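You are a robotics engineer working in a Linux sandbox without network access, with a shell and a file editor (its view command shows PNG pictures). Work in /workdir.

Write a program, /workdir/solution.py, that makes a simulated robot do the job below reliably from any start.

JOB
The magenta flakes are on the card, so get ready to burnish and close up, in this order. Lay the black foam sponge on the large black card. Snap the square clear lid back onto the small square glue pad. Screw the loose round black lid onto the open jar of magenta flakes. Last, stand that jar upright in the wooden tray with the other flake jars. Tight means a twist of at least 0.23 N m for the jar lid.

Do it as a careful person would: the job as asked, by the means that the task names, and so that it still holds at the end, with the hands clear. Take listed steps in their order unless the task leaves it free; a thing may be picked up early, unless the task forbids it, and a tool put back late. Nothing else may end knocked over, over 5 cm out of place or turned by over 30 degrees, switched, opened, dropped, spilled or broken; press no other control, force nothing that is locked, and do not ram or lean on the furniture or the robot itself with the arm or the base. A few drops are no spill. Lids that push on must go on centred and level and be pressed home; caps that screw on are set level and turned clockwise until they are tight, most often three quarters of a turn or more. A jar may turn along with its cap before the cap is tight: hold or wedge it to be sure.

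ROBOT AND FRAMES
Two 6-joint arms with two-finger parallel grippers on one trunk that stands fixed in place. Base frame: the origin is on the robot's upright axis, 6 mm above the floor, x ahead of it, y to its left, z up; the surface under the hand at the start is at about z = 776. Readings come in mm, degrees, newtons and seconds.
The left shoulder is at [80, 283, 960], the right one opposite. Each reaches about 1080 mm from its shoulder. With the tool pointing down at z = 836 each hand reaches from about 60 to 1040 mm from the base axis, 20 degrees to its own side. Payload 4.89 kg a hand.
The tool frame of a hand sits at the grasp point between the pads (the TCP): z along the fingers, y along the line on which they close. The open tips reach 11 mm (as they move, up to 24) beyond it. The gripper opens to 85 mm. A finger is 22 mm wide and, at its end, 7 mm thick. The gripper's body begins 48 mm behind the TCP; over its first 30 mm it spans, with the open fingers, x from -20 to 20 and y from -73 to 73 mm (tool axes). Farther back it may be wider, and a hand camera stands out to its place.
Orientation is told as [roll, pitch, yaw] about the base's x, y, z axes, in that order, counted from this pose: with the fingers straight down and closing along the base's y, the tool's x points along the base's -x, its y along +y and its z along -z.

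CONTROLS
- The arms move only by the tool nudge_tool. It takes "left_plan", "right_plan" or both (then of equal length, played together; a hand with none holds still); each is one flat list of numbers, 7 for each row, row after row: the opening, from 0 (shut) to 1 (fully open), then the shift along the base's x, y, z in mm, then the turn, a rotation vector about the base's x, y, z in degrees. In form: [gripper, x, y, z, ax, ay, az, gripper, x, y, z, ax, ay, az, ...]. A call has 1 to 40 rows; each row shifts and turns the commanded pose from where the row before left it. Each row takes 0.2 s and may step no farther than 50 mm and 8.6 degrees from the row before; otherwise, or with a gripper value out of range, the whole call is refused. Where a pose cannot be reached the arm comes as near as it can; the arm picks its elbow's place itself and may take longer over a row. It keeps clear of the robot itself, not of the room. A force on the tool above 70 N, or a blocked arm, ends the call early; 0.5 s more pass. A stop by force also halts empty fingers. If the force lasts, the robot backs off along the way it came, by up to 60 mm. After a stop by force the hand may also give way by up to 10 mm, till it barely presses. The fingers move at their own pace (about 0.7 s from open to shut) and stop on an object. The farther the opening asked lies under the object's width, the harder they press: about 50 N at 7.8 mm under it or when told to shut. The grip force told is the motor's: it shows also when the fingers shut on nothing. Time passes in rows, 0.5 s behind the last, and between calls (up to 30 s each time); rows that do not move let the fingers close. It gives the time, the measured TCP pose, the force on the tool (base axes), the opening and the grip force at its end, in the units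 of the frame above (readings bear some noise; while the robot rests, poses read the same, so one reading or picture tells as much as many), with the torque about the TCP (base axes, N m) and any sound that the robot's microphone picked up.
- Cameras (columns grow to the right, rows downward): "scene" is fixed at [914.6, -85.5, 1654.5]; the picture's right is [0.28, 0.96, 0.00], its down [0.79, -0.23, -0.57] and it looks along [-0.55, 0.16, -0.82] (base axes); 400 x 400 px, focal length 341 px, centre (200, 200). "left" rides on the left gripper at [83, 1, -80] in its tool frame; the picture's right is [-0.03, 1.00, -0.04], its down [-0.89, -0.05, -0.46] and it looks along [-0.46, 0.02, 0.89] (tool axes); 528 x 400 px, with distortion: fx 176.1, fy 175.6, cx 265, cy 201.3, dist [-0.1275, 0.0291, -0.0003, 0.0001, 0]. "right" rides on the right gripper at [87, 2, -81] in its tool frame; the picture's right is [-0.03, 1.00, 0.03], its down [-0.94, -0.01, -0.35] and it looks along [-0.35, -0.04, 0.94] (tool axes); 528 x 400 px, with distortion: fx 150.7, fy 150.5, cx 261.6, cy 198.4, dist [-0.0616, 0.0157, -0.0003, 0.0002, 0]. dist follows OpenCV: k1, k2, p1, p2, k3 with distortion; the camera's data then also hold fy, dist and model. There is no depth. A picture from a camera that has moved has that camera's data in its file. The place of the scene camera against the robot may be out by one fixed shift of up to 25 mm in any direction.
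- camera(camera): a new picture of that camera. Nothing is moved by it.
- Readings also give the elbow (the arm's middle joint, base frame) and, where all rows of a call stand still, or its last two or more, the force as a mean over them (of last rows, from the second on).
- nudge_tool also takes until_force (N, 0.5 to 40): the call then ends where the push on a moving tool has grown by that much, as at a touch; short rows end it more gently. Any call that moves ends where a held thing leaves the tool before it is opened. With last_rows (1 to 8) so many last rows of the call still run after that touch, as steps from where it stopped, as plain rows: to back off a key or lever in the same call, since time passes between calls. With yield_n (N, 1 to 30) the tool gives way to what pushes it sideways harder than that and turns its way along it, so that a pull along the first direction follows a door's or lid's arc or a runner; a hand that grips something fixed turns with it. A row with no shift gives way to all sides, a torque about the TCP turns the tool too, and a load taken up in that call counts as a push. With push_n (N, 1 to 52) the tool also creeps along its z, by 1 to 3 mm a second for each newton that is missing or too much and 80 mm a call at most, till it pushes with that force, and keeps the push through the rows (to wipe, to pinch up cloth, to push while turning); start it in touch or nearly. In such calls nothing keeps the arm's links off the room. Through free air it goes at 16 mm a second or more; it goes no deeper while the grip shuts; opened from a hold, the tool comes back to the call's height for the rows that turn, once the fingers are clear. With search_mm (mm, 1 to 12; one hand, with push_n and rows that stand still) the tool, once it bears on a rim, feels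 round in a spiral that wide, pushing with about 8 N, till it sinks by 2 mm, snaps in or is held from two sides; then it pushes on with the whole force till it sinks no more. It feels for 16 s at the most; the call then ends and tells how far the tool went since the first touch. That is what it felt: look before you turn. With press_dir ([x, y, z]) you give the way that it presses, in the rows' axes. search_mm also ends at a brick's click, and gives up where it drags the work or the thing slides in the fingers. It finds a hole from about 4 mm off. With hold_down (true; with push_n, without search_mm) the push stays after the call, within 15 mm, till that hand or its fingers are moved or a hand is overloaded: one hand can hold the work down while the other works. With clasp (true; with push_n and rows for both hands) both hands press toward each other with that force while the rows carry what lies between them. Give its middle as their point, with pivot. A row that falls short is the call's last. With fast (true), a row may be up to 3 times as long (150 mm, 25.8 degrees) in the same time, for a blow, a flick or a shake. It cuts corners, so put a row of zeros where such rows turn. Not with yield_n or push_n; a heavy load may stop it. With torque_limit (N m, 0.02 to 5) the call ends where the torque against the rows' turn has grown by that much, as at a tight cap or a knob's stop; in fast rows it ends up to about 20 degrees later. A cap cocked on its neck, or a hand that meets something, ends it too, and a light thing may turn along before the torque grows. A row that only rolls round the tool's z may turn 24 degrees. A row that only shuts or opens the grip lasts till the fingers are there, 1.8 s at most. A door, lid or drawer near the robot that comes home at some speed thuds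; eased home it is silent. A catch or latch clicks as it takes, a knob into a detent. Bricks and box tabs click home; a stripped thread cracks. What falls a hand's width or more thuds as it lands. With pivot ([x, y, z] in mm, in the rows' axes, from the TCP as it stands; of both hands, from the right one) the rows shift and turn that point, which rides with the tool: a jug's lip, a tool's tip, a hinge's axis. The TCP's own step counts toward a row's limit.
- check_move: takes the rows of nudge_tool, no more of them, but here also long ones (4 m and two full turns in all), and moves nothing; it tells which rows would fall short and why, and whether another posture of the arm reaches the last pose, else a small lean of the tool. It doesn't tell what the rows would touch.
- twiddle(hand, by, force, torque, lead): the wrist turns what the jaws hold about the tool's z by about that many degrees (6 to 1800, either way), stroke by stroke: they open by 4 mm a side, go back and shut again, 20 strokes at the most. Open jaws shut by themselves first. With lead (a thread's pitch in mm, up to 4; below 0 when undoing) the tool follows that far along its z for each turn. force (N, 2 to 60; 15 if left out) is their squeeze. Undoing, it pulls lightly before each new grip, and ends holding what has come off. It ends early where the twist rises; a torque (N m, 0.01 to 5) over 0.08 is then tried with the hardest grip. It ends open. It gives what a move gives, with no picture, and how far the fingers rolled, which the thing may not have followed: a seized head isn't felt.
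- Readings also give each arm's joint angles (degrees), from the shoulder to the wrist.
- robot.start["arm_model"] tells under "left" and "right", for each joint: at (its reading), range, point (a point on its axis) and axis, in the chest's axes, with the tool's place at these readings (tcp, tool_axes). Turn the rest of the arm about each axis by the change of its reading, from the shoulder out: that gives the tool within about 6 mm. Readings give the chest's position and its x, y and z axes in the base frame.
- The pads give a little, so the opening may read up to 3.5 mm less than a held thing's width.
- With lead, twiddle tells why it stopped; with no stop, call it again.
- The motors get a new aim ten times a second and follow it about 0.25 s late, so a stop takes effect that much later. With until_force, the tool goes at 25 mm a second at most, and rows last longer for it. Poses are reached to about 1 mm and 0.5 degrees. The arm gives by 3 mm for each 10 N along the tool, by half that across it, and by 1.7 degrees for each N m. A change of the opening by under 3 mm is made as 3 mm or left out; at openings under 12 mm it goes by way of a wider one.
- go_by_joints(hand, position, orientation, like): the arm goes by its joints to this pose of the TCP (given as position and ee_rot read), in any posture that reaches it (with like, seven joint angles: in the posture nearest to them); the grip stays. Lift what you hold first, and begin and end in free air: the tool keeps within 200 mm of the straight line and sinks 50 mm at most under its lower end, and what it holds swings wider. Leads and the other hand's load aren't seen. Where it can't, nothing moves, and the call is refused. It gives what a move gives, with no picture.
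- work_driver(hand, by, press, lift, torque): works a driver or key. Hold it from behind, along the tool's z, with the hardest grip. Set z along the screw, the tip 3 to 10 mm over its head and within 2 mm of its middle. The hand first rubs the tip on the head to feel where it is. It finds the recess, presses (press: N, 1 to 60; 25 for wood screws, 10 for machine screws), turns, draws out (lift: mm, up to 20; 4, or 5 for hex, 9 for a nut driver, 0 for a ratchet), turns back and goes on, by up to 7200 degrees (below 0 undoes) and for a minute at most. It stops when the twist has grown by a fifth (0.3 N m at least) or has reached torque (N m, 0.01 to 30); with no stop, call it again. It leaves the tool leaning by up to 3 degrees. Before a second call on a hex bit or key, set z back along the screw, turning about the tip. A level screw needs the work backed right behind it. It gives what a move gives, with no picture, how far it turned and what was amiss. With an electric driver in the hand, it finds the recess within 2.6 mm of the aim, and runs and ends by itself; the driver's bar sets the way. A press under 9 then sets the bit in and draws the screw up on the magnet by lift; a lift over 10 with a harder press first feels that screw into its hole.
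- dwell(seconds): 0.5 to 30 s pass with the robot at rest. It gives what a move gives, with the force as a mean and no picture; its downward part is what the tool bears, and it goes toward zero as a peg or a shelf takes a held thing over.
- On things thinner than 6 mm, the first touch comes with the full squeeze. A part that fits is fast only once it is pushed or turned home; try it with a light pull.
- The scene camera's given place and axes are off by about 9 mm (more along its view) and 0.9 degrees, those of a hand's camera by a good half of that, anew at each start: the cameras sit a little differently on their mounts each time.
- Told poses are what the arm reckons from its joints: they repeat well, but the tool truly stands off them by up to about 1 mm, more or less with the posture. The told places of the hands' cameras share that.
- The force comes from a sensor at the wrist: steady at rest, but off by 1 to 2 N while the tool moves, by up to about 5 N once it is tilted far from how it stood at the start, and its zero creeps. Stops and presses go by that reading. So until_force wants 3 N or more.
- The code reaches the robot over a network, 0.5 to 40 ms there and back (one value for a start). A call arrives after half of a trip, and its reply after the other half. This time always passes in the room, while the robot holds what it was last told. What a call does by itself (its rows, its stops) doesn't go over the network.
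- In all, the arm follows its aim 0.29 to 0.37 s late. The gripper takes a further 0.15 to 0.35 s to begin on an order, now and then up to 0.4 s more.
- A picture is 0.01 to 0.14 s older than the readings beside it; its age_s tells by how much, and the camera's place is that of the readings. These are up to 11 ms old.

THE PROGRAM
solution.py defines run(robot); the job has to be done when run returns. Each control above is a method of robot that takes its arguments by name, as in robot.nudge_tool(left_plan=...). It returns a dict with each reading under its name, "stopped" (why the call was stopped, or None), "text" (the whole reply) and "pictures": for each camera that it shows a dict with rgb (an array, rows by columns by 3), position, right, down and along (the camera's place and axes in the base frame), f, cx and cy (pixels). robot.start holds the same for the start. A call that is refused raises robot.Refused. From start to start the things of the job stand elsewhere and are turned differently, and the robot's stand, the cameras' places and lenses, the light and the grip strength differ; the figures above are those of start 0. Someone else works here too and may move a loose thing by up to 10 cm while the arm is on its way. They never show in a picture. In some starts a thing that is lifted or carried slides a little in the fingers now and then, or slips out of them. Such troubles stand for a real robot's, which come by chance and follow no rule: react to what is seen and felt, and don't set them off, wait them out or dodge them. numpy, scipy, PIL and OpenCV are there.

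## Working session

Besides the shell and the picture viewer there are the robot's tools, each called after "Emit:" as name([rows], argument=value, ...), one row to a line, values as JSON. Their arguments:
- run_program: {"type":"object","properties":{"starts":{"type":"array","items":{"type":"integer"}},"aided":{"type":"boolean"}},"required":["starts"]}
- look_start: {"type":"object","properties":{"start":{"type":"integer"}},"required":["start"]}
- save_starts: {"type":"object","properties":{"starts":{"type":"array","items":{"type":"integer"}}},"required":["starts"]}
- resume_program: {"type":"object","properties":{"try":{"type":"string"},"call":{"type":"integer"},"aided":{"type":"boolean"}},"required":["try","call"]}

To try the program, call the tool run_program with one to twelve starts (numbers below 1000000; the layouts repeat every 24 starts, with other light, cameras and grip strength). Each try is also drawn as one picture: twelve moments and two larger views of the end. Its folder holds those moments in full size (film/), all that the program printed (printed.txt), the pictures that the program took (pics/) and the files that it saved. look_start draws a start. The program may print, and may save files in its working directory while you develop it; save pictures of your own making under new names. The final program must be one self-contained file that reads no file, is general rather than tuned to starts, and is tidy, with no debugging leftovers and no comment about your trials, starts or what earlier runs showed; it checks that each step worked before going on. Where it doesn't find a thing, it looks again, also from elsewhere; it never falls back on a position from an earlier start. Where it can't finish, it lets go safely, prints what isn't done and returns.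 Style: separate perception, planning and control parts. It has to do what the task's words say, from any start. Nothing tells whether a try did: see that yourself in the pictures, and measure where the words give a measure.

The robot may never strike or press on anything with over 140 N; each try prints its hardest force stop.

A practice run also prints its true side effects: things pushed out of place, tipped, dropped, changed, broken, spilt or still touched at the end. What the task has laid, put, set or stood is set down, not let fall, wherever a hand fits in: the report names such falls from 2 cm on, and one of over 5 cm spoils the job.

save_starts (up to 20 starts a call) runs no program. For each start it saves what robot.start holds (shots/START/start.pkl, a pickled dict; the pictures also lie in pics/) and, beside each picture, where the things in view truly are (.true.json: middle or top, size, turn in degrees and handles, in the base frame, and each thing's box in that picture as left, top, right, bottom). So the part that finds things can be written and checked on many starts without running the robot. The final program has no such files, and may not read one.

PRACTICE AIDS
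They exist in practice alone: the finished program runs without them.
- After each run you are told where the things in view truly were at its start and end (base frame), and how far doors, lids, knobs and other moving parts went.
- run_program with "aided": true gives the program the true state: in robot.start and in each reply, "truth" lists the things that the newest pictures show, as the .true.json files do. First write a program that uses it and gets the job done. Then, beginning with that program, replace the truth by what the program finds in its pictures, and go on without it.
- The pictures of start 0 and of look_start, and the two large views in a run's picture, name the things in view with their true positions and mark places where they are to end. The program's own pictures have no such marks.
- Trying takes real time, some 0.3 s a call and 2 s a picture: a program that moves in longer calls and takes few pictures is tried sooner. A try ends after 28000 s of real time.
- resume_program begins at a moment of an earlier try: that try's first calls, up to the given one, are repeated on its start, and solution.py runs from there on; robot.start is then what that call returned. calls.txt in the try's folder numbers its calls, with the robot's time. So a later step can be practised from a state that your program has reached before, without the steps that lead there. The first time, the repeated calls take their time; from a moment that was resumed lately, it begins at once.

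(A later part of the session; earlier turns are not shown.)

```bash
cd /workdir; cat src/00_head.py src/10_view.py
```

```text
"""Close up a gilding job: sponge on the card, lid on the glue pad, lid on the jar, jar in the tray.

Lengths are in mm, angles in degrees, forces in N and twists in N m, all in the base frame.
The parts, in order: geometry, perception, planning, control and the job itself.
"""
from contextlib import suppress
from copy import copy
from dataclasses import dataclass, field, replace
from itertools import combinations

import cv2
import numpy as np
from scipy import ndimage, optimize
from scipy.spatial import KDTree
from scipy.spatial.transform import Rotation

# ======================================================================================
# Geometry
# ======================================================================================

AHEAD = np.array([1.0, 0.0, 0.0])
UP = np.array([0.0, 0.0, 1.0])
FINGERS_DOWN = np.diag([-1.0, 1.0, -1.0])
FULL_OPENING = 85.0
FINGER_WIDTH = 22.0


def turned(axis, angle):
    return Rotation.from_rotvec(np.asarray(axis, float) * angle, degrees=True).as_matrix()


def direction(angle):
    return np.array([np.cos(np.radians(angle)), np.sin(np.radians(angle))])


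def bearing(vector):
    return float(np.degrees(np.arctan2(vector[1], vector[0])))


def wrap(angle, period=360.0):
    return (angle + period / 2) % period - period / 2


def distance(a, b):
    return float(np.linalg.norm(np.asarray(a)[:2] - np.asarray(b)[:2]))


def at_height(place, z):
    return np.array([place[0], place[1], z], float)


def box_corners(xs, ys, zs):
    return np.array([[x, y, z] for x in xs for y in ys for z in zs], float)


def tip_reach(opening):
    """How far the fingertips stand out beyond the TCP: they swing on a parallel linkage."""
    return float(np.sqrt(57.15 ** 2 - (opening / 2 - 4.9) ** 2) - 32.1)


@dataclass(frozen=True)
class Pose:
    """A tool pose: fingers down, turned by the yaw, then tipped by the lean (a rotation vector).

    The camera rides behind the yaw's direction, and the fingers close across it.
    """
    position: np.ndarray
    yaw: float
    lean: np.ndarray = field(default_factory=lambda: np.zeros(3))

    @property
    def axes(self):
        return turned(self.lean, 1) @ turned(UP, self.yaw) @ FINGERS_DOWN

    @property
    def z(self):
        return float(self.position[2])

    def at(self, z):
        return replace(self, position=at_height(self.position, z))

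    def shifted(self, shift):
        return replace(self, position=self.position + shift)

    def rolled(self, angle):
        return replace(self, yaw=self.yaw + angle)

    def by_tips(self, opening):
        """The pose that has the fingertips where this one has the TCP."""
        return self.shifted(-tip_reach(opening) * self.axes[:, 2])

    def toward(self, other, share):
        return Pose(self.position + share * (other.position - self.position),
                    self.yaw + share * (other.yaw - self.yaw), self.lean + share * (other.lean - self.lean))


# ======================================================================================
# Perception: pictures and their cameras
# ======================================================================================

def blur(image, sigma):
    return cv2.GaussianBlur(np.asarray(image, np.float32), (0, 0), sigma)


def masked_blur(image, mask, sigma):
    return blur(image * mask, sigma) / np.maximum(blur(mask, sigma), 1e-3)


def slopes_of(image, sigma, step):
    return np.stack(np.gradient(blur(image, sigma / step), step), -1)


def correlate(image, kernel):
    return cv2.filter2D(np.asarray(image, np.float32), -1, kernel, borderType=cv2.BORDER_CONSTANT)


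def morph(mask, operation, radius):
    disc = cv2.getStructuringElement(cv2.MORPH_ELLIPSE, (2 * radius + 1, 2 * radius + 1))
    return cv2.morphologyEx(mask.astype(np.uint8), operation, disc) > 0


def sample(image, cells):
    return ndimage.map_coordinates(image, cells.T, order=1, mode="nearest")


@dataclass
class Camera:
    """What is learnt of a hand's camera: its mount error (shift and turn in its own axes) and its white."""
    mount: np.ndarray = field(default_factory=lambda: np.zeros(6))
    white: np.ndarray = field(default_factory=lambda: np.full(3, 200, np.float32))


class View:
    """One picture from a hand's camera, with the pixels that the gripper leaves free."""

    def __init__(self, picture, camera, pose, opening):
        self.camera, self.pose = camera, pose
        self.rgb = np.asarray(picture["rgb"], np.float32)
        self.told_position = np.asarray(picture["position"], float)
        self.told_axes = np.array([picture[name] for name in ("right", "down", "along")], float).T
        self.focal = np.array([picture["f"], picture.get("fy", picture["f"])], float)
        self.centre = np.array([picture["cx"], picture["cy"]], float) - 0.5
        self.dist = np.asarray(picture.get("dist", np.zeros(5)), float)
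        self.free = np.zeros(self.rgb.shape[:2], np.uint8)
        self.free[2:-2, 2:-2] = 1
        self._hide_gripper(opening, margin=1.5 if camera.mount.any() else 7.0)

    @property
    def position(self):
        return self.told_position + self.told_axes @ self.camera.mount[:3]

    @property
    def axes(self):
        return self.told_axes @ turned(self.camera.mount[3:], 1)

    def _hide_gripper(self, opening, margin):
        tip, inner = tip_reach(opening) + margin, opening / 2 - margin
        half = FINGER_WIDTH / 2 + margin
        finger = np.vstack([box_corners((-half, half), (inner, inner + 8 + 2 * margin), (tip,)),
                            box_corners((-half, half), (inner, inner + 17 + 2 * margin), (tip - 40,))])
        links = np.vstack([box_corners((-half - 9, half + 9), (inner, inner + 30 + 2 * margin), (tip - 36,)),
                           box_corners((-half - 9, half + 9), (4 - margin, 74 + margin), (-62, -110))])
        body = box_corners((-half - 27, half + 27), (0, 45), (-60, -110))
        for part in (finger, links, body):
            for side in (-1, 1):
                pixels = self.project(self.pose.position + (part * [1, side, 1]) @ self.pose.axes.T)
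                cv2.fillConvexPoly(self.free, cv2.convexHull(np.round(pixels).astype(np.int32)), 0)

    def project(self, points):
        local = (np.asarray(points, float) - self.position) @ self.axes
        depth = np.maximum(local[..., 2], 0.3 * np.hypot(local[..., 0], local[..., 1]) + 1e-6)
        x, y = local[..., 0] / depth, local[..., 1] / depth
        k1, k2, p1, p2, k3 = self.dist
        r2 = np.minimum(x * x + y * y, 1.5 * np.sum((self.centre / self.focal) ** 2))
        gain = 1 + r2 * (k1 + r2 * (k2 + r2 * k3))
        bent = np.stack([x * gain + 2 * p1 * x * y + p2 * (r2 + 2 * x * x),
                         y * gain + 2 * p2 * x * y + p1 * (r2 + 2 * y * y)], -1)
        return bent * self.focal + self.centre

    def shows(self, pixels):
        height, width = self.free.shape
        columns = np.clip(np.round(pixels[..., 0]), 0, width - 1).astype(int)
        rows = np.clip(np.round(pixels[..., 1]), 0, height - 1).astype(int)
        return self.free[rows, columns] > 0


class TopView:
    """A view redrawn on a level plane; rows run along x and columns along y."""

    def __init__(self, view, centre, half, z, step, slant=62.0):
        offsets = np.arange(-half, half + step / 2, step)
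        x, y = np.meshgrid(centre[0] + offsets, centre[1] + offsets, indexing="ij")
        self.points = np.stack([x, y, np.full_like(x, z)], -1)
        self.pixels = view.project(self.points).astype(np.float32)
        eye = view.position
        self.aside = np.hypot(x - eye[0], y - eye[1]) / (eye[2] - z)
        self.valid = view.shows(self.pixels) & (self.aside < np.tan(np.radians(slant)))
        self.colour = self.redraw(view.rgb) / view.camera.white

    def redraw(self, image):
        return cv2.remap(image, self.pixels[..., 0], self.pixels[..., 1], cv2.INTER_LINEAR,
                         borderMode=cv2.BORDER_REPLICATE)


def calibrate(camera, views, centre, z):
    """Set the camera's mount error so that its views of the mat agree. Returns how well: a correlation."""
    spread = np.array([6, 6, 8, 0.8, 0.8, 0.8])
    agreement = 0.0
    for sigma, step in [(12, 4)] * 5 + [(6, 3)] * 5 + [(3, 2)] * 4 + [(1.5, 1)] * 3 + [(0.9, 1)] * 4:
        layers = [_pattern_and_slopes(view, centre, z, sigma, step) for view in views]
        rows, errors, likeness = [], [], []
        for (first, first_slopes, first_valid), (second, second_slopes, second_valid) in combinations(layers, 2):
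            both = first_valid & second_valid
            if both.sum() > 100:
                errors.append(first[both] - second[both])
                rows.append(first_slopes[both] - second_slopes[both])
                likeness.append(np.corrcoef(first[both], second[both])[0, 1])
        if not rows:
            return 0.0
        rows, errors = np.concatenate(rows), np.concatenate(errors)
        noise = 1.5 * errors.std() + 1e-6
        weighted = rows / (noise ** 2 + errors ** 2)[:, None] * (step / sigma) ** 2 / 20
        camera.mount = camera.mount - np.linalg.solve(weighted.T @ rows + np.diag(spread ** -2.0),
                                                      weighted.T @ errors + camera.mount / spread ** 2)
        agreement = float(np.median(likeness))
    return agreement


def _pattern_and_slopes(view, centre, z, sigma, step):
    """The band-passed pattern of the plane and how it changes with each number of the mount."""
    top = TopView(view, centre, 150, z, step, slant=56)
    grey = np.log(view.rgb @ np.array([0.45, 0.45, 0.1], np.float32) + 20)
    grey = top.redraw(blur(grey, 0.5 * step) if step > 1 else grey)
    pattern = masked_blur(grey, top.valid, sigma / step) - masked_blur(grey, top.valid, 2.5 * sigma / step)
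    pattern /= np.sqrt(masked_blur(pattern ** 2, top.valid, 5 * sigma / step) + (0.012 * sigma) ** 2)
    along_x, along_y = np.gradient(pattern)
    (ux, uy), (vx, vy) = np.gradient(top.pixels[..., 0]), np.gradient(top.pixels[..., 1])
    area = ux * vy - uy * vx + 1e-9
    per_pixel = np.stack([along_x * vy - along_y * vx, along_y * ux - along_x * uy], -1) / area[..., None]
    trial, slopes = copy(view), []
    for change in 0.1 * np.eye(6):
        trial.camera = replace(view.camera, mount=view.camera.mount + change)
        slopes.append(((trial.project(top.points) - top.pixels) * per_pixel).sum(-1) / 0.1)
    return pattern, np.stack(slopes, -1), morph(top.valid, cv2.MORPH_ERODE, int(1.5 * sigma / step) + 1)
```

```bash
cd /workdir; cat src/20_find.py
```

```text
# ======================================================================================
# Perception: colours, measured against the pale table
# ======================================================================================

def ramp(value, no, yes):
    return np.clip((value - no) / (yes - no), 0, 1)


def white_level(views, z):
    """The colour that the table has for one camera."""
    tops = [TopView(view, view.position, 250, z, step=5, slant=50) for view in views]
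    colours = np.concatenate([top.redraw(view.rgb)[top.valid] for view, top in zip(views, tops)])
    level = colours.min(1)
    return np.median(colours[level > 0.8 * np.percentile(level, 93)], axis=0)


def brightness(colour):
    return np.log(colour.max(-1) + 0.06)


def greyness(colour):
    return np.log(colour.mean(-1) + 0.06)


def greenness(colour):
    return np.log(colour[..., 1] + 0.15)


def blueness(colour):
    return np.log(colour[..., 2] + 0.1)


def warmth(colour):
    return 2 * np.log((colour[..., 0] + 0.06) / (colour[..., 2] + 0.06))


def is_black(colour):
    return ramp(colour.max(-1), 0.3, 0.15)


def is_dark_grey(colour):
    return ramp(colour.max(-1), 0.62, 0.5) * ramp(np.ptp(colour, axis=-1), 0.2, 0.1)


def is_foam(colour):
    return ramp(colour.max(-1), 0.4, 0.28) * ramp(colour.min(-1) / (colour.max(-1) + 0.02), 0.45, 0.7)


def is_pale(colour):
    return ramp(colour.min(-1), 0.35, 0.5) * ramp(colour.min(-1) / (colour.max(-1) + 1e-3), 0.65, 0.8)


def is_magenta(colour):
    return ramp((np.minimum(colour[..., 0], colour[..., 2]) + 0.05) / (colour[..., 1] + 0.05), 1.2, 1.8)


def is_wood(colour):
    red, green, blue = np.moveaxis(colour + 0.05, -1, 0)
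    return ramp(red / blue, 1.12, 1.3) * ramp(green / blue, 0.9, 1.05) * is_lit(colour)


def is_lit(colour):
    return ramp(colour.max(-1), 0.1, 0.2)


# ======================================================================================
# Perception: finding things by their outlines
# ======================================================================================

@dataclass(frozen=True)
class Kind:
    """How a thing looks from above: a rounded rectangle, dark in its shades, with `face` true inside.

    With a rim only a band of that width is dark. The rim of a clear thing may be dark or bright.
    """
    name: str
    length: float
    width: float
    corner: float
    height: float
    outline_height: float
    shades: tuple
    face: object
    sure: float
    cover: float = 0.7
    rim: float = 0.0
    clear: bool = False

    @property
    def contrast(self):
        return 0.015 if self.clear else 0.25

    @property
    def period(self):
        return 180.0 if self.length > self.width else 90.0

    @property
    def round(self):
        return 2 * self.corner >= self.length

    @property
    def radius(self):
        return float(np.hypot(self.length / 2 - self.corner, self.width / 2 - self.corner) + self.corner)


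CARD = Kind("black card", 286, 216, 1, 3, 3, (brightness,), is_dark_grey, sure=0.6)
TRAY = Kind("wooden tray", 161, 110, 2, 19, 15, (blueness,), is_wood, sure=0.55, cover=0.3)
SPONGE = Kind("sponge", 49, 17, 1, 28, 22, (brightness,), is_foam, sure=0.55)
GLUE_PAD = Kind("glue pad", 34, 34, 4, 19, 8, (brightness,), is_pale, sure=0.65, rim=3.0)
PAD_LID = Kind("clear lid", 34.5, 34.5, 4, 13, 10, (greyness, warmth), is_lit, sure=0.36, rim=1.0, clear=True)
JAR_LID = Kind("black lid", 42, 42, 21, 11, 6, (brightness,), is_black, sure=0.8)
OPEN_JAR = Kind("open jar", 36, 36, 18, 32, 22, (greenness,), is_magenta, sure=0.8)
SHUT_PAD = replace(GLUE_PAD, name="covered glue pad")
SHUT_JAR = replace(JAR_LID, name="shut jar", height=32, outline_height=25)


@dataclass(frozen=True)
class Thing:
    kind: Kind
    place: np.ndarray
    yaw: float = 0.0
    scale: float = 1.0
    score: float = 0.0

    @property
    def size(self):
        return self.scale * np.array([self.kind.length, self.kind.width])

    @property
    def true_to_size(self):
        return abs(self.scale - 1) < 0.06 + 2.2 / self.kind.width

    def gap(self, places):
        """How far places lie outside the outline; below zero inside it."""
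        corner = self.scale * self.kind.corner
        local = (np.asarray(places)[..., :2] - self.place) @ turned(UP, self.yaw)[:2, :2]
        over = np.abs(local) - (self.size / 2 - corner)
        return np.linalg.norm(np.maximum(over, 0), axis=-1) + np.minimum(over.max(-1), 0) - corner


def outline(kind):
    """Evenly spread points on a kind's outline about the origin, and their outward normals."""
    spacing = (kind.length + kind.width) / 60
    points, normals = [], []
    for side in range(4):
        out, forward = direction(90 * side), direction(90 * side + 90)
        across, along = np.roll([kind.length / 2 - kind.corner, kind.width / 2 - kind.corner], side)
        for shift in np.linspace(-along, along, int(2 * along / spacing), endpoint=False):
            normals.append(out)
            points.append(out * across + forward * shift)
        for angle in np.linspace(0, 90, int(np.pi / 2 * kind.corner / spacing), endpoint=False):
            normals.append(direction(90 * side + angle))
            points.append(out * across + forward * along)
    return np.array(points) + kind.corner * np.array(normals), np.array(normals)


def blend(views, centre, half, z, step, feature, trim=0):
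    """A feature of the colours on a level plane, each cell taken from the views most nearly above it."""
    total, weights = 0.0, 1e-12
    for view in views:
        top = TopView(view, centre, half, z, step, slant=55)
        aside = np.linalg.norm(top.points[..., :2] - view.position[:2], axis=-1) / (view.position[2] - z)
        weight = (morph(top.valid, cv2.MORPH_ERODE, trim) * np.exp(-6 * aside ** 2))[..., None]
        total = total + weight * np.atleast_3d(feature(top.colour))
        weights = weights + weight
    return np.asarray(total / weights, np.float32), top.points[..., :2]


def peaks(scores, places, apart, count):
    """The cells of the highest scores that lie so far apart."""
    scores = scores.copy()
    for _ in range(count):
        cell = np.unravel_index(scores.argmax(), scores.shape)
        if scores[cell] <= 0:
            return
        yield cell
        scores[np.linalg.norm(places - places[cell], axis=-1) < apart] = 0


def _match(views, kind, shade, centre, half, table):
    """How well edge directions and face agree with a kind at each yaw and place."""
    sigma = max(1.2, 0.55 * kind.rim) if kind.rim else max(3.0, kind.width / 30)
    step = sigma / 1.2

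    def edges_and_face(colour):
        slope = slopes_of(shade(colour), sigma, step)
        slope /= np.sqrt((slope ** 2).sum(-1, keepdims=True) + (0.2 * kind.contrast / sigma) ** 2)
        if kind.clear:
            too_stark = np.linalg.norm(slopes_of(greyness(colour), sigma, step), axis=-1) > 0.17
            slope[morph(too_stark, cv2.MORPH_DILATE, 3)] = 0
        return np.dstack([slope, kind.face(colour)])

    layers, places = blend(views, centre, half + kind.radius + 3 * sigma, table + kind.outline_height, step,
                           edges_and_face, trim=2)
    reach = int((kind.radius + 3 * sigma) / step)
    cells = np.stack(np.mgrid[-reach:reach + 1, -reach:reach + 1], -1) * step
    turns = 1 if kind.round else int(np.radians(kind.period) * kind.radius / (1.5 * sigma))
    yaws, scores = np.arange(turns) * kind.period / turns, []
    for yaw in yaws:
        off = Thing(kind, np.zeros(2), yaw).gap(cells) + kind.rim / 2
        profile = np.exp(-0.5 * (off / sigma) ** 2) * (off if kind.rim else 1)
        turn = turned(UP, yaw)[:2, :2]
        normals, slopes = np.stack(np.gradient(off, step), -1) @ turn, layers[..., :2] @ turn
        ends, sides = (correlate(slopes[..., i], profile * normals[..., i])
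                       / np.sum(np.abs(profile) * normals[..., i] ** 2) for i in range(2))
        inside = off < -kind.rim / 2 - 0.12 * kind.width
        cover = correlate(layers[..., 2], inside / inside.sum())
        edge = np.sign(sides) * np.sqrt(np.maximum(ends * sides, 0))
        scores.append(edge * ramp(cover, 0.3 * kind.cover, kind.cover))
    return np.array(scores), yaws, places


def search(views, kind, centre, half, table, count):
    """The likeliest places of one kind of thing in a square about the centre, the best first."""
    if kind.clear:
        matches = [_match([view], kind, shade, centre, half, table) for view in views for shade in kind.shades]
        scores = np.sqrt(np.mean([match[0] ** 2 for match in matches], axis=0))
        _, yaws, places = matches[0]
    else:
        scores, yaws, places = _match(views, kind, kind.shades[0], centre, half, table)
    best = scores.max(0) * (np.abs(places - np.asarray(centre)[:2]).max(-1) <= half)
    return [Thing(kind, places[cell], yaws[scores[:, cell[0], cell[1]].argmax()], score=float(best[cell]))
            for cell in peaks(best, places, 1.5 * kind.radius, count)]


def faint_spots(views, centre, half, table, count):
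    """Places where the bare table shows faint fine detail, as a clear thing with print on it does."""
    step = 2.0

    def detail(colour):
        grey = greyness(colour)
        bare = morph((is_pale(blur(colour, 0.7)) > 0.7) & (grey - blur(grey, 4) > -0.2), cv2.MORPH_ERODE, 5)
        band = blur(grey, 0.8) - masked_blur(grey, bare, 2.5)
        band = np.clip(band - masked_blur(band, bare, 4), -0.025, 0.025)
        bare = morph(bare, cv2.MORPH_ERODE, 3)
        return np.dstack([band * bare, bare])

    layers, places = blend(views, centre, half, table + PAD_LID.height, step, detail, trim=6)
    energy, bare = layers[..., 0] ** 2, layers[..., 1]
    around = masked_blur(energy, bare > 0.5, 70 / step) + 0.002 ** 2
    scores = np.sqrt(blur(energy, 11 / step) / around) * (blur(bare, 15 / step) > 0.6)
    return [Thing(PAD_LID, places[cell], score=float(scores[cell])) for cell in peaks(scores, places, 50, count)]


def fit(views, thing, table):
    """Lay a thing's outline exactly on its edges."""
    kind = thing.kind
    sigma = 0.9 if kind.width < 50 else 1.5
    step = sigma / 2
    tops = [TopView(view, thing.place, 1.1 * kind.radius + 15, table + kind.outline_height, step) for view in views]
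    shades = [(shade(top.colour), top.valid) for top in tops for shade in kind.shades]
    points, normals = outline(kind)

    def edges(state, images, reach):
        turn = turned(UP, np.degrees(state[2] / kind.radius))[:2, :2]
        ring = state[:2] - tops[0].points[0, 0, :2] + state[3] / kind.radius * points @ turn.T
        taps = [(reach, 0.5), (-kind.rim / 2, -1), (-kind.rim - reach, 0.5)] if kind.rim else [(reach, 1), (-reach, -1)]
        return np.array([sum(gain * sample(image, (ring + offset * normals @ turn.T) / step)
                             for offset, gain in taps) for image in images]) / kind.contrast

    def cost(state, images, reach):
        strengths = np.tanh(edges(state, images, reach) / 3).mean(1)
        return 2 * (state[3] / kind.radius - 1) ** 2 - np.sqrt(np.mean(strengths ** 2))

    state = np.array([*thing.place, np.radians(thing.yaw) * kind.radius, thing.scale * kind.radius])
    for reach in (2.2 * sigma, 1.3 * sigma):
        images = [masked_blur(shade, valid, 0.6 * reach / step) for shade, valid in shades]
        options = {"initial_simplex": state + 0.5 * reach * np.eye(5, 4), "xatol": 0.02, "fatol": 1e-4}
        state = optimize.minimize(cost, state, (images, reach), "Nelder-Mead", options=options).x
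    return Thing(kind, state[:2], wrap(np.degrees(state[2] / kind.radius), kind.period),
                 state[3] / kind.radius, thing.score)


# ======================================================================================
# Perception: the state of the bench
# ======================================================================================

def map_surface(views, centre, half, table, things):
    """Places well inside the bare table, and places on the table or mat where some other thing stands."""
    step = 3.0
    layers, places = blend(views, centre, half, table, step,
                           lambda colour: np.dstack([is_pale(colour), is_magenta(colour) > 0]))
    flat = layers.sum(-1) > 0.4
    for thing in things:
        flat |= thing.gap(places) < 10 + thing.kind.height
    clutter = morph(ndimage.binary_fill_holes(flat) & ~flat, cv2.MORPH_OPEN, 3)
    return places[ndimage.distance_transform_edt(layers[..., 0] > 0.6) * step > 45], places[clutter]


def spot_near(views, thing, table):
    """Roughly where a thing lies that has just left the fingers, even if it is tilted. None if it is not seen."""
    found = search(views, thing.kind, thing.place, 45, table, count=1) if views else []
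    return found[0] if found and found[0].score > 0.65 * thing.kind.sure else None


def lies_on_card(views, thing, table):
    card, places = blend(views, thing.place, 70, table + CARD.height, 2.0, is_dark_grey)
    return card[np.abs(thing.gap(places) - 15) < 5].mean() > 0.7


def tray_contents(views, tray, table):
    """The places in the tray where something stands."""
    wood, places = blend(views, tray.place, TRAY.radius + 10, table + SHUT_JAR.height, 2.0, is_wood)
    return places[morph((blur(wood[..., 0], 1.5) < 0.5) & (tray.gap(places) < -3), cv2.MORPH_OPEN, 6)]


def holds_shut_jar(views, tray, table):
    """Whether a plain black lid shows in the tray; the other jars' lids bear white labels."""
    found = search(views, SHUT_JAR, tray.place, TRAY.radius, table, count=1)
    return bool(found) and found[0].score > 0.7 and tray.gap(found[0].place) < 4 - SHUT_JAR.radius
```

```bash
cd /workdir; cat src/30_plan.py src/40_control.py
```

```text
# ======================================================================================
# Planning
# ======================================================================================

NOMINAL_TABLE = 776.0
BENCH_CENTRE, BENCH_HALF = (640.0, 0.0), 530.0
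ROBOT_FRONT = 215.0
SURVEY_HEIGHT = 200.0
CARRY_HEIGHT = 39.0
CLUTTER_HEIGHT = 48.0
WRIST_LENGTH = 242.0
LEAST_SPAN, MOST_SPAN = 282.0, 885.0
TWIST_LEAN = 30.0


@dataclass(frozen=True)
class Closure:
    """A lid, what it goes on and the two together; the heights of its foot and top there, and how to handle it."""
    lid: Kind
    base: Kind
    whole: Kind
    seat: float
    top: float
    tip_height: float
    squeeze_by: float
    touch_opening: float


PAD_CLOSURE = Closure(PAD_LID, GLUE_PAD, SHUT_PAD, 6.7, 18.7, tip_height=3.0, squeeze_by=5.0, touch_opening=0.0)
JAR_CLOSURE = Closure(JAR_LID, OPEN_JAR, SHUT_JAR, 20.0, 31.0, tip_height=2.0, squeeze_by=42.0, touch_opening=25.0)


def nearest(places, points):
    return KDTree(points).query(places)[0] if len(points) else np.full(np.shape(places)[:-1], 1e3)


@dataclass
class Bench:
    """What is known of the table: its height, the things of the job, bare places and other things' places."""
    table: float = NOMINAL_TABLE
    things: dict = field(default_factory=dict)
    bare: np.ndarray = field(default_factory=lambda: np.empty((0, 2)))
    clutter: np.ndarray = field(default_factory=lambda: np.empty((0, 2)))

    def note(self, thing):
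        """Remember a thing; a lid that lies on its base becomes one thing with it."""
        self.things[thing.kind] = thing
        for closure in (PAD_CLOSURE, JAR_CLOSURE):
            base = self.things.get(closure.base)
            if thing.kind is closure.lid and base and distance(thing.place, base.place) < 10:
                del self.things[closure.lid]
                self.rename(closure.base, closure.whole)

    def rename(self, old, new):
        self.things[new] = replace(self.things.pop(old), kind=new)

    def others(self, *kinds):
        return [thing for kind, thing in self.things.items() if kind not in (CARD, *kinds)]

    def room(self, places, *ignored):
        """How far each place is from anything that stands on the table."""
        return np.min([nearest(places, self.clutter)] + [thing.gap(places) for thing in self.others(*ignored)], 0)

    def free_place(self, wish, *ignored):
        """A place on the bare table near the wish, in easy reach and with room for a hand round it."""
        places = self.bare
        awkward = np.maximum(330 - places[:, 0], 0) + np.maximum(np.abs(places[:, 1]) - 300, 0)
        cramped = np.maximum(55 - self.room(places, *ignored), 0)
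        return places[np.argmin(np.linalg.norm(places - np.asarray(wish)[:2], axis=1) + 20 * (awkward + cramped))]

    def way(self, reach, start, end, kind):
        """The bend that takes a carried thing over as few others as can be, and how high its foot has to go."""
        bends = np.vstack([(start[:2] + end[:2]) / 2, self.bare[::23]])
        ways = np.concatenate([np.linspace(start[:2], bends, 50), np.linspace(bends, end[:2], 50)])
        spans = np.linalg.norm(ways - reach.base, axis=-1)
        dislike = 1 + 8 * ramp(self.room(ways, kind), 35, 20) + np.abs(spans - np.clip(spans, LEAST_SPAN, MOST_SPAN))
        best = np.argmin((np.linalg.norm(np.gradient(ways, axis=0), axis=-1) * dislike).sum(0))
        over_clutter = nearest(ways[:, best], self.clutter).min() < 35
        return bends[best], self.table + (CLUTTER_HEIGHT + 6 if over_clutter else CARRY_HEIGHT)


@dataclass(frozen=True)
class Reach:
    """Where an arm's first axis stands and how far its wrist is set off sideways; the poses that suit it."""
    base: np.ndarray
    offset: float

    @property
    def side(self):
        return float(np.sign(self.base[1]))

    def span(self, place):
        return distance(place, self.base)

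    def outward(self, place):
        return bearing(np.asarray(place)[:2] - self.base)

    def heading(self, place):
        """The yaw at which the wrist is in the middle of its range."""
        return self.outward(place) - np.degrees(np.arcsin(np.clip(self.offset / self.span(place), -1, 1)))

    def covers(self, place):
        return place[0] > ROBOT_FRONT and self.span(place) < MOST_SPAN + 0.6 * WRIST_LENGTH

    def yaws(self, place, yaw, period):
        """The yaws within the wrist's range that grip alike, the easiest first."""
        heading = self.heading(place)
        offsets = wrap(yaw - heading + np.arange(0, 360, period))
        return [heading + offset for offset in sorted(offsets, key=abs) if abs(offset) < 140]

    def within(self, pose):
        """The nearest pose that is neither too far out nor too close in."""
        span = self.span(pose.position)
        change = np.clip(span, np.interp(pose.z, [800, 850, 980], [275, 242, 222]), MOST_SPAN) - span
        return pose.shifted(change * at_height(direction(self.outward(pose.position)), 0))

    def leaned(self, pose):
        """Tip the fingers as far as it takes to keep the wrist in reach, about their closing line if that helps."""
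        outward = self.outward(pose.position)
        way = outward + np.clip(pose.yaw - outward, -50, 50)
        axis = at_height(direction(way - 90 if self.span(pose.position) > LEAST_SPAN else way + 90), 0)
        for angle in range(0, 46):
            pose = replace(pose, lean=angle * axis)
            if LEAST_SPAN <= self.span(pose.position - WRIST_LENGTH * pose.axes[:, 2]) <= MOST_SPAN:
                break
        return pose

    def rest_pose(self):
        return Pose(np.array([430, 480 * self.side, NOMINAL_TABLE + SURVEY_HEIGHT]), 0.0)

    def survey_poses(self, number):
        """Poses over this arm's half of the bench; later surveys look from lower down and at other yaws."""
        places = [(340, 390), (340, 130), (510, 130), (680, 130), (860, 130), (850, 330), (680, 390), (510, 390)]
        lower, yaw = [(0, 0.0), (30, -25.0), (60, 25.0)][number % 3]
        return [Pose(np.array([x, y * self.side, NOMINAL_TABLE + SURVEY_HEIGHT - lower * (x < 600)]), yaw * self.side)
                for x, y in places]

    def calibration_place(self, card):
        """Just inside the card's near corner on this arm's side, where the mat's grid and the edges show."""
        yaw = wrap(card.yaw - 90, 180)
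        inset = card.size / 2 - 35
        return card.place - inset[1] * direction(yaw) + self.side * inset[0] * direction(yaw + 90)

    def calibration_poses(self, place, z):
        stations = [((0, 0, 80), -100), ((50, 0, 80), 0), ((20, -50 * self.side, 130), 0), ((0, 0, 80), 100)]
        return [self.within(Pose(at_height(place, z) + shift, self.heading(place) + yaw)) for shift, yaw in stations]


def look_down_pose(sample_view, thing, table, yaw, z):
    """The pose from which the camera looks straight down on a thing, or as nearly as its lens allows."""
    pose = sample_view.pose
    eye = turned(UP, -pose.yaw) @ (sample_view.position - pose.position)
    depth = z + eye[2] - table - thing.kind.height
    behind = np.arange(-depth / 2, depth, 2.0)
    line = sample_view.position - depth * UP - np.outer(behind, at_height(direction(pose.yaw), 0))
    seen_behind = behind[sample_view.shows(sample_view.project(line))].max()
    ahead = max(thing.kind.radius + 14 - seen_behind, 0)
    return Pose(at_height(thing.place, z) - turned(UP, yaw) @ [eye[0] + ahead, eye[1], 0], yaw)


def finger_places(place, yaw, opening):
    span = opening / 2 + np.array([0, 5, 10])
    corners = box_corners(np.linspace(-0.5, 0.5, 4) * FINGER_WIDTH, [*span, *-span], [0])
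    return place + (corners @ turned(UP, yaw).T)[:, :2]


def roomiest_first(yaws, place, opening, room):
    """Order the yaws by the room that they leave round the fingers; enough room is as good as more."""
    return sorted(yaws, key=lambda yaw: -min(room(finger_places(place, yaw, opening)).min(), 12))


def tray_pose(reach, tray, contents, table):
    """Where the fingertips stand the jar: as far as can be from walls and contents. Also the room there."""
    offsets = np.arange(-TRAY.radius, TRAY.radius, 1.5)
    places = tray.place + box_corners(offsets, offsets, [0])[:, :2]
    room = np.minimum(-tray.gap(places) - 4, nearest(places, contents))
    place = places[room.argmax()]
    swing = 90 if LEAST_SPAN <= reach.span(place) <= MOST_SPAN else 45
    yaws = reach.outward(place) + np.array(sorted(range(-swing, swing + 1, 15), key=abs))
    yaw = roomiest_first(yaws, place, SHUT_JAR.width + 10, lambda fingers: nearest(fingers, contents))[0]
    return reach.leaned(Pose(at_height(place, table + SHUT_JAR.outline_height), yaw)), room.max()


def twist_poses(place, table, drop):
    """Poses for the hand on the lid and for the hand on the jar; the jar leans away to let that one in."""
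    waist = at_height(place, table + 50)
    on_lid = Pose(waist, -40.0, -TWIST_LEAN * AHEAD)
    on_jar = Pose(waist, -90.0, (90 - TWIST_LEAN) * AHEAD)
    return on_lid.shifted((3.5 - drop) * on_lid.axes[:, 2]), on_jar.shifted(-13 * on_jar.axes[:, 2])


# ======================================================================================
# Control
# ======================================================================================

MOST_ROWS = 40
MOST_PUSH = 52.0
GIVE = 0.32
QUICK, STEADY, GENTLE = 45.0, 20.0, 2.0


class Trouble(Exception):
    """A step went otherwise than planned; it may be tried again."""


class Link:
    """The robot, its latest readings and the sounds that it has heard."""

    def __init__(self, robot):
        self.robot, self.reading, self.heard = robot, robot.start, ""

    def call(self, control, **arguments):
        try:
            return getattr(self.robot, control)(**arguments)
        except self.robot.Refused as refusal:
            raise Trouble(f"the robot refused ({refusal})") from refusal

    def nudge(self, **arguments):
        self.reading = self.call("nudge_tool", **arguments)
        self.heard += str(self.reading.get("heard", ""))
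        return self.reading["stopped"]


@dataclass(frozen=True)
class Load:
    """What a hand holds, the pose it was taken in, how far its foot is under the TCP, and how the grip read."""
    kind: Kind
    grip: Pose
    drop: float
    width: float
    squeeze: float


def rows_along(poses, pace, turn_pace):
    """The rows of shifts and turns that lead evenly from each pose to the next."""
    path = [poses[0]]
    for start, goal in zip(poses, poses[1:]):
        turn = abs(goal.yaw - start.yaw) + np.linalg.norm(goal.lean - start.lean)
        count = int(max(np.linalg.norm(goal.position - start.position) / pace, turn / turn_pace)) + 1
        path += [start.toward(goal, (row + 1) / count) for row in range(count)]
    return [[*(after.position - before.position),
             *Rotation.from_matrix(after.axes @ before.axes.T).as_rotvec(degrees=True)]
            for before, after in zip(path, path[1:])]


class Arm:
    """One arm with its hand and camera. All moves start from the measured pose."""

    def __init__(self, link, name):
        self.link, self.name = link, name
        model = link.reading["arm_model"][name]
        base = np.array(model["point"][0])
        self.reach = Reach((base + link.reading["chest position"])[:2], (model["tcp"] - base) @ model["axis"][1])
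        self.camera = Camera()
        self.sample_view = None
        self.asked_opening = FULL_OPENING
        self.load = None

    def _read(self, key):
        return np.asarray(self.link.reading[f"{self.name}_{key}"], float)

    @property
    def pose(self):
        position = self._read("position")
        turn = Rotation.from_euler("xyz", self._read("ee_rot"), degrees=True).as_matrix()
        swing = np.cross(UP, turn[:, 2])
        sine = np.linalg.norm(swing) + 1e-12
        lean = swing / sine * np.degrees(np.arctan2(sine, turn[2, 2]))
        heading = self.reach.heading(position)
        return Pose(position, heading + wrap(bearing(turned(lean, -1) @ turn[:, 0]) - heading), lean)

    @property
    def opening(self):
        return float(self._read("width"))

    @property
    def tips(self):
        """The point midway between the fingertips."""
        return self.pose.position + tip_reach(self.opening) * self.pose.axes[:, 2]

    @property
    def lowest(self):
        """The height of the fingers' lowest edge."""
        return float(self.tips[2] - np.abs(self.pose.axes[2, :2]) @ [FINGER_WIDTH, self.opening] / 2)

    @property
    def foot(self):
        """The height of the foot of what is held."""
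        return self.pose.z - self.load.drop

    @property
    def squeeze(self):
        return float(self._read("grasp_force"))

    @property
    def push(self):
        return float(self._read("contact_force")[2])

    @property
    def twist(self):
        """The torque that resists a clockwise turn about the fingers' direction."""
        return float(-self._read("torque") @ self.pose.axes[:, 2])

    def pinches(self):
        return self.opening > 3 and self.squeeze > 0.7

    def holds(self):
        load = self.load
        return load is not None and self.opening > 0.3 * load.width and self.squeeze > 0.3 * load.squeeze

    def look(self):
        picture = self.link.call("camera", camera=self.name)["pictures"][self.name]
        return View(picture, self.camera, self.pose, self.opening)

    def _plan(self, rows):
        grip = self.asked_opening / FULL_OPENING
        return {f"{self.name}_plan": [float(number) for row in rows for number in (grip, *row)]}

    def _play(self, rows, **options):
        """Play rows and let the hand settle. Returns why it stopped early, if it did."""
        rows = rows + [np.zeros(6)] * 2
        for first in range(0, len(rows), MOST_ROWS):
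            stopped = self.link.nudge(**self._plan(rows[first:first + MOST_ROWS]), **options)
            if self.load and not self.holds():
                raise Trouble(f"the {self.load.kind.name} has slipped out of the fingers")
            if stopped:
                return stopped
        return None

    def can_follow(self, poses):
        rows = rows_along([self.pose, *poses], 150, 45)
        return "every row is in reach" in self.link.call("check_move", **self._plan(rows))["text"]

    def go(self, goal, pace=QUICK, turn_pace=8.0, **options):
        return self._play(rows_along([self.pose, goal], pace, turn_pace), **options)

    def move(self, goal, pace=QUICK, within=2.0):
        """Move through free air and make sure of arriving."""
        for tries_left in (3, 2, 1, 0):
            miss = np.linalg.norm(goal.position - self.pose.position) + 40 * np.abs(goal.axes - self.pose.axes).max()
            if miss < (within if tries_left else 4):
                return
            if not tries_left or self.go(goal, pace):
                raise Trouble(f"the {self.name} hand did not get to its place")

    def feel(self, shift, force=4.0, pace=GENTLE):
        """Move slowly until something resists with this force. Returns whether something did."""
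        return bool(self.go(self.pose.shifted(shift), pace, until_force=force))

    def press(self, force):
        """Push along the fingers; past what the robot regulates by itself, the arm's give sets the force."""
        self.go(self.pose, push_n=min(force, MOST_PUSH))
        if force > MOST_PUSH:
            self.go(self.pose.shifted((self.push - force) * GIVE * UP), GENTLE)

    def feel_round(self):
        """Rub a lid that bears on a rim round in a small spiral, so that it sinks over it."""
        self._play([], push_n=10, search_mm=5)
        self.ease_off()

    def ease_off(self):
        """Take the push away without lifting."""
        for _ in range(4):
            if self.push > 4:
                self.go(self.pose.shifted((self.push - 1) * GIVE * UP), GENTLE)

    def open_to(self, opening):
        self.asked_opening = float(np.clip(opening, 0, FULL_OPENING))
        self._play([])

    def take(self, kind, foot):
        self.load = Load(kind, self.pose, self.pose.z - foot, self.opening, self.squeeze)

    def let_go(self, gap=10.0):
        self.load = None
        self.open_to(self.opening + gap)

    def regrip(self, pose):
        """Open round what is held, turn the wrist back to this pose and grip again."""
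        load, asked = self.load, self.asked_opening
        self.let_go()
        self.move(pose, within=0.8)
        self.load = load
        self.open_to(asked)
```

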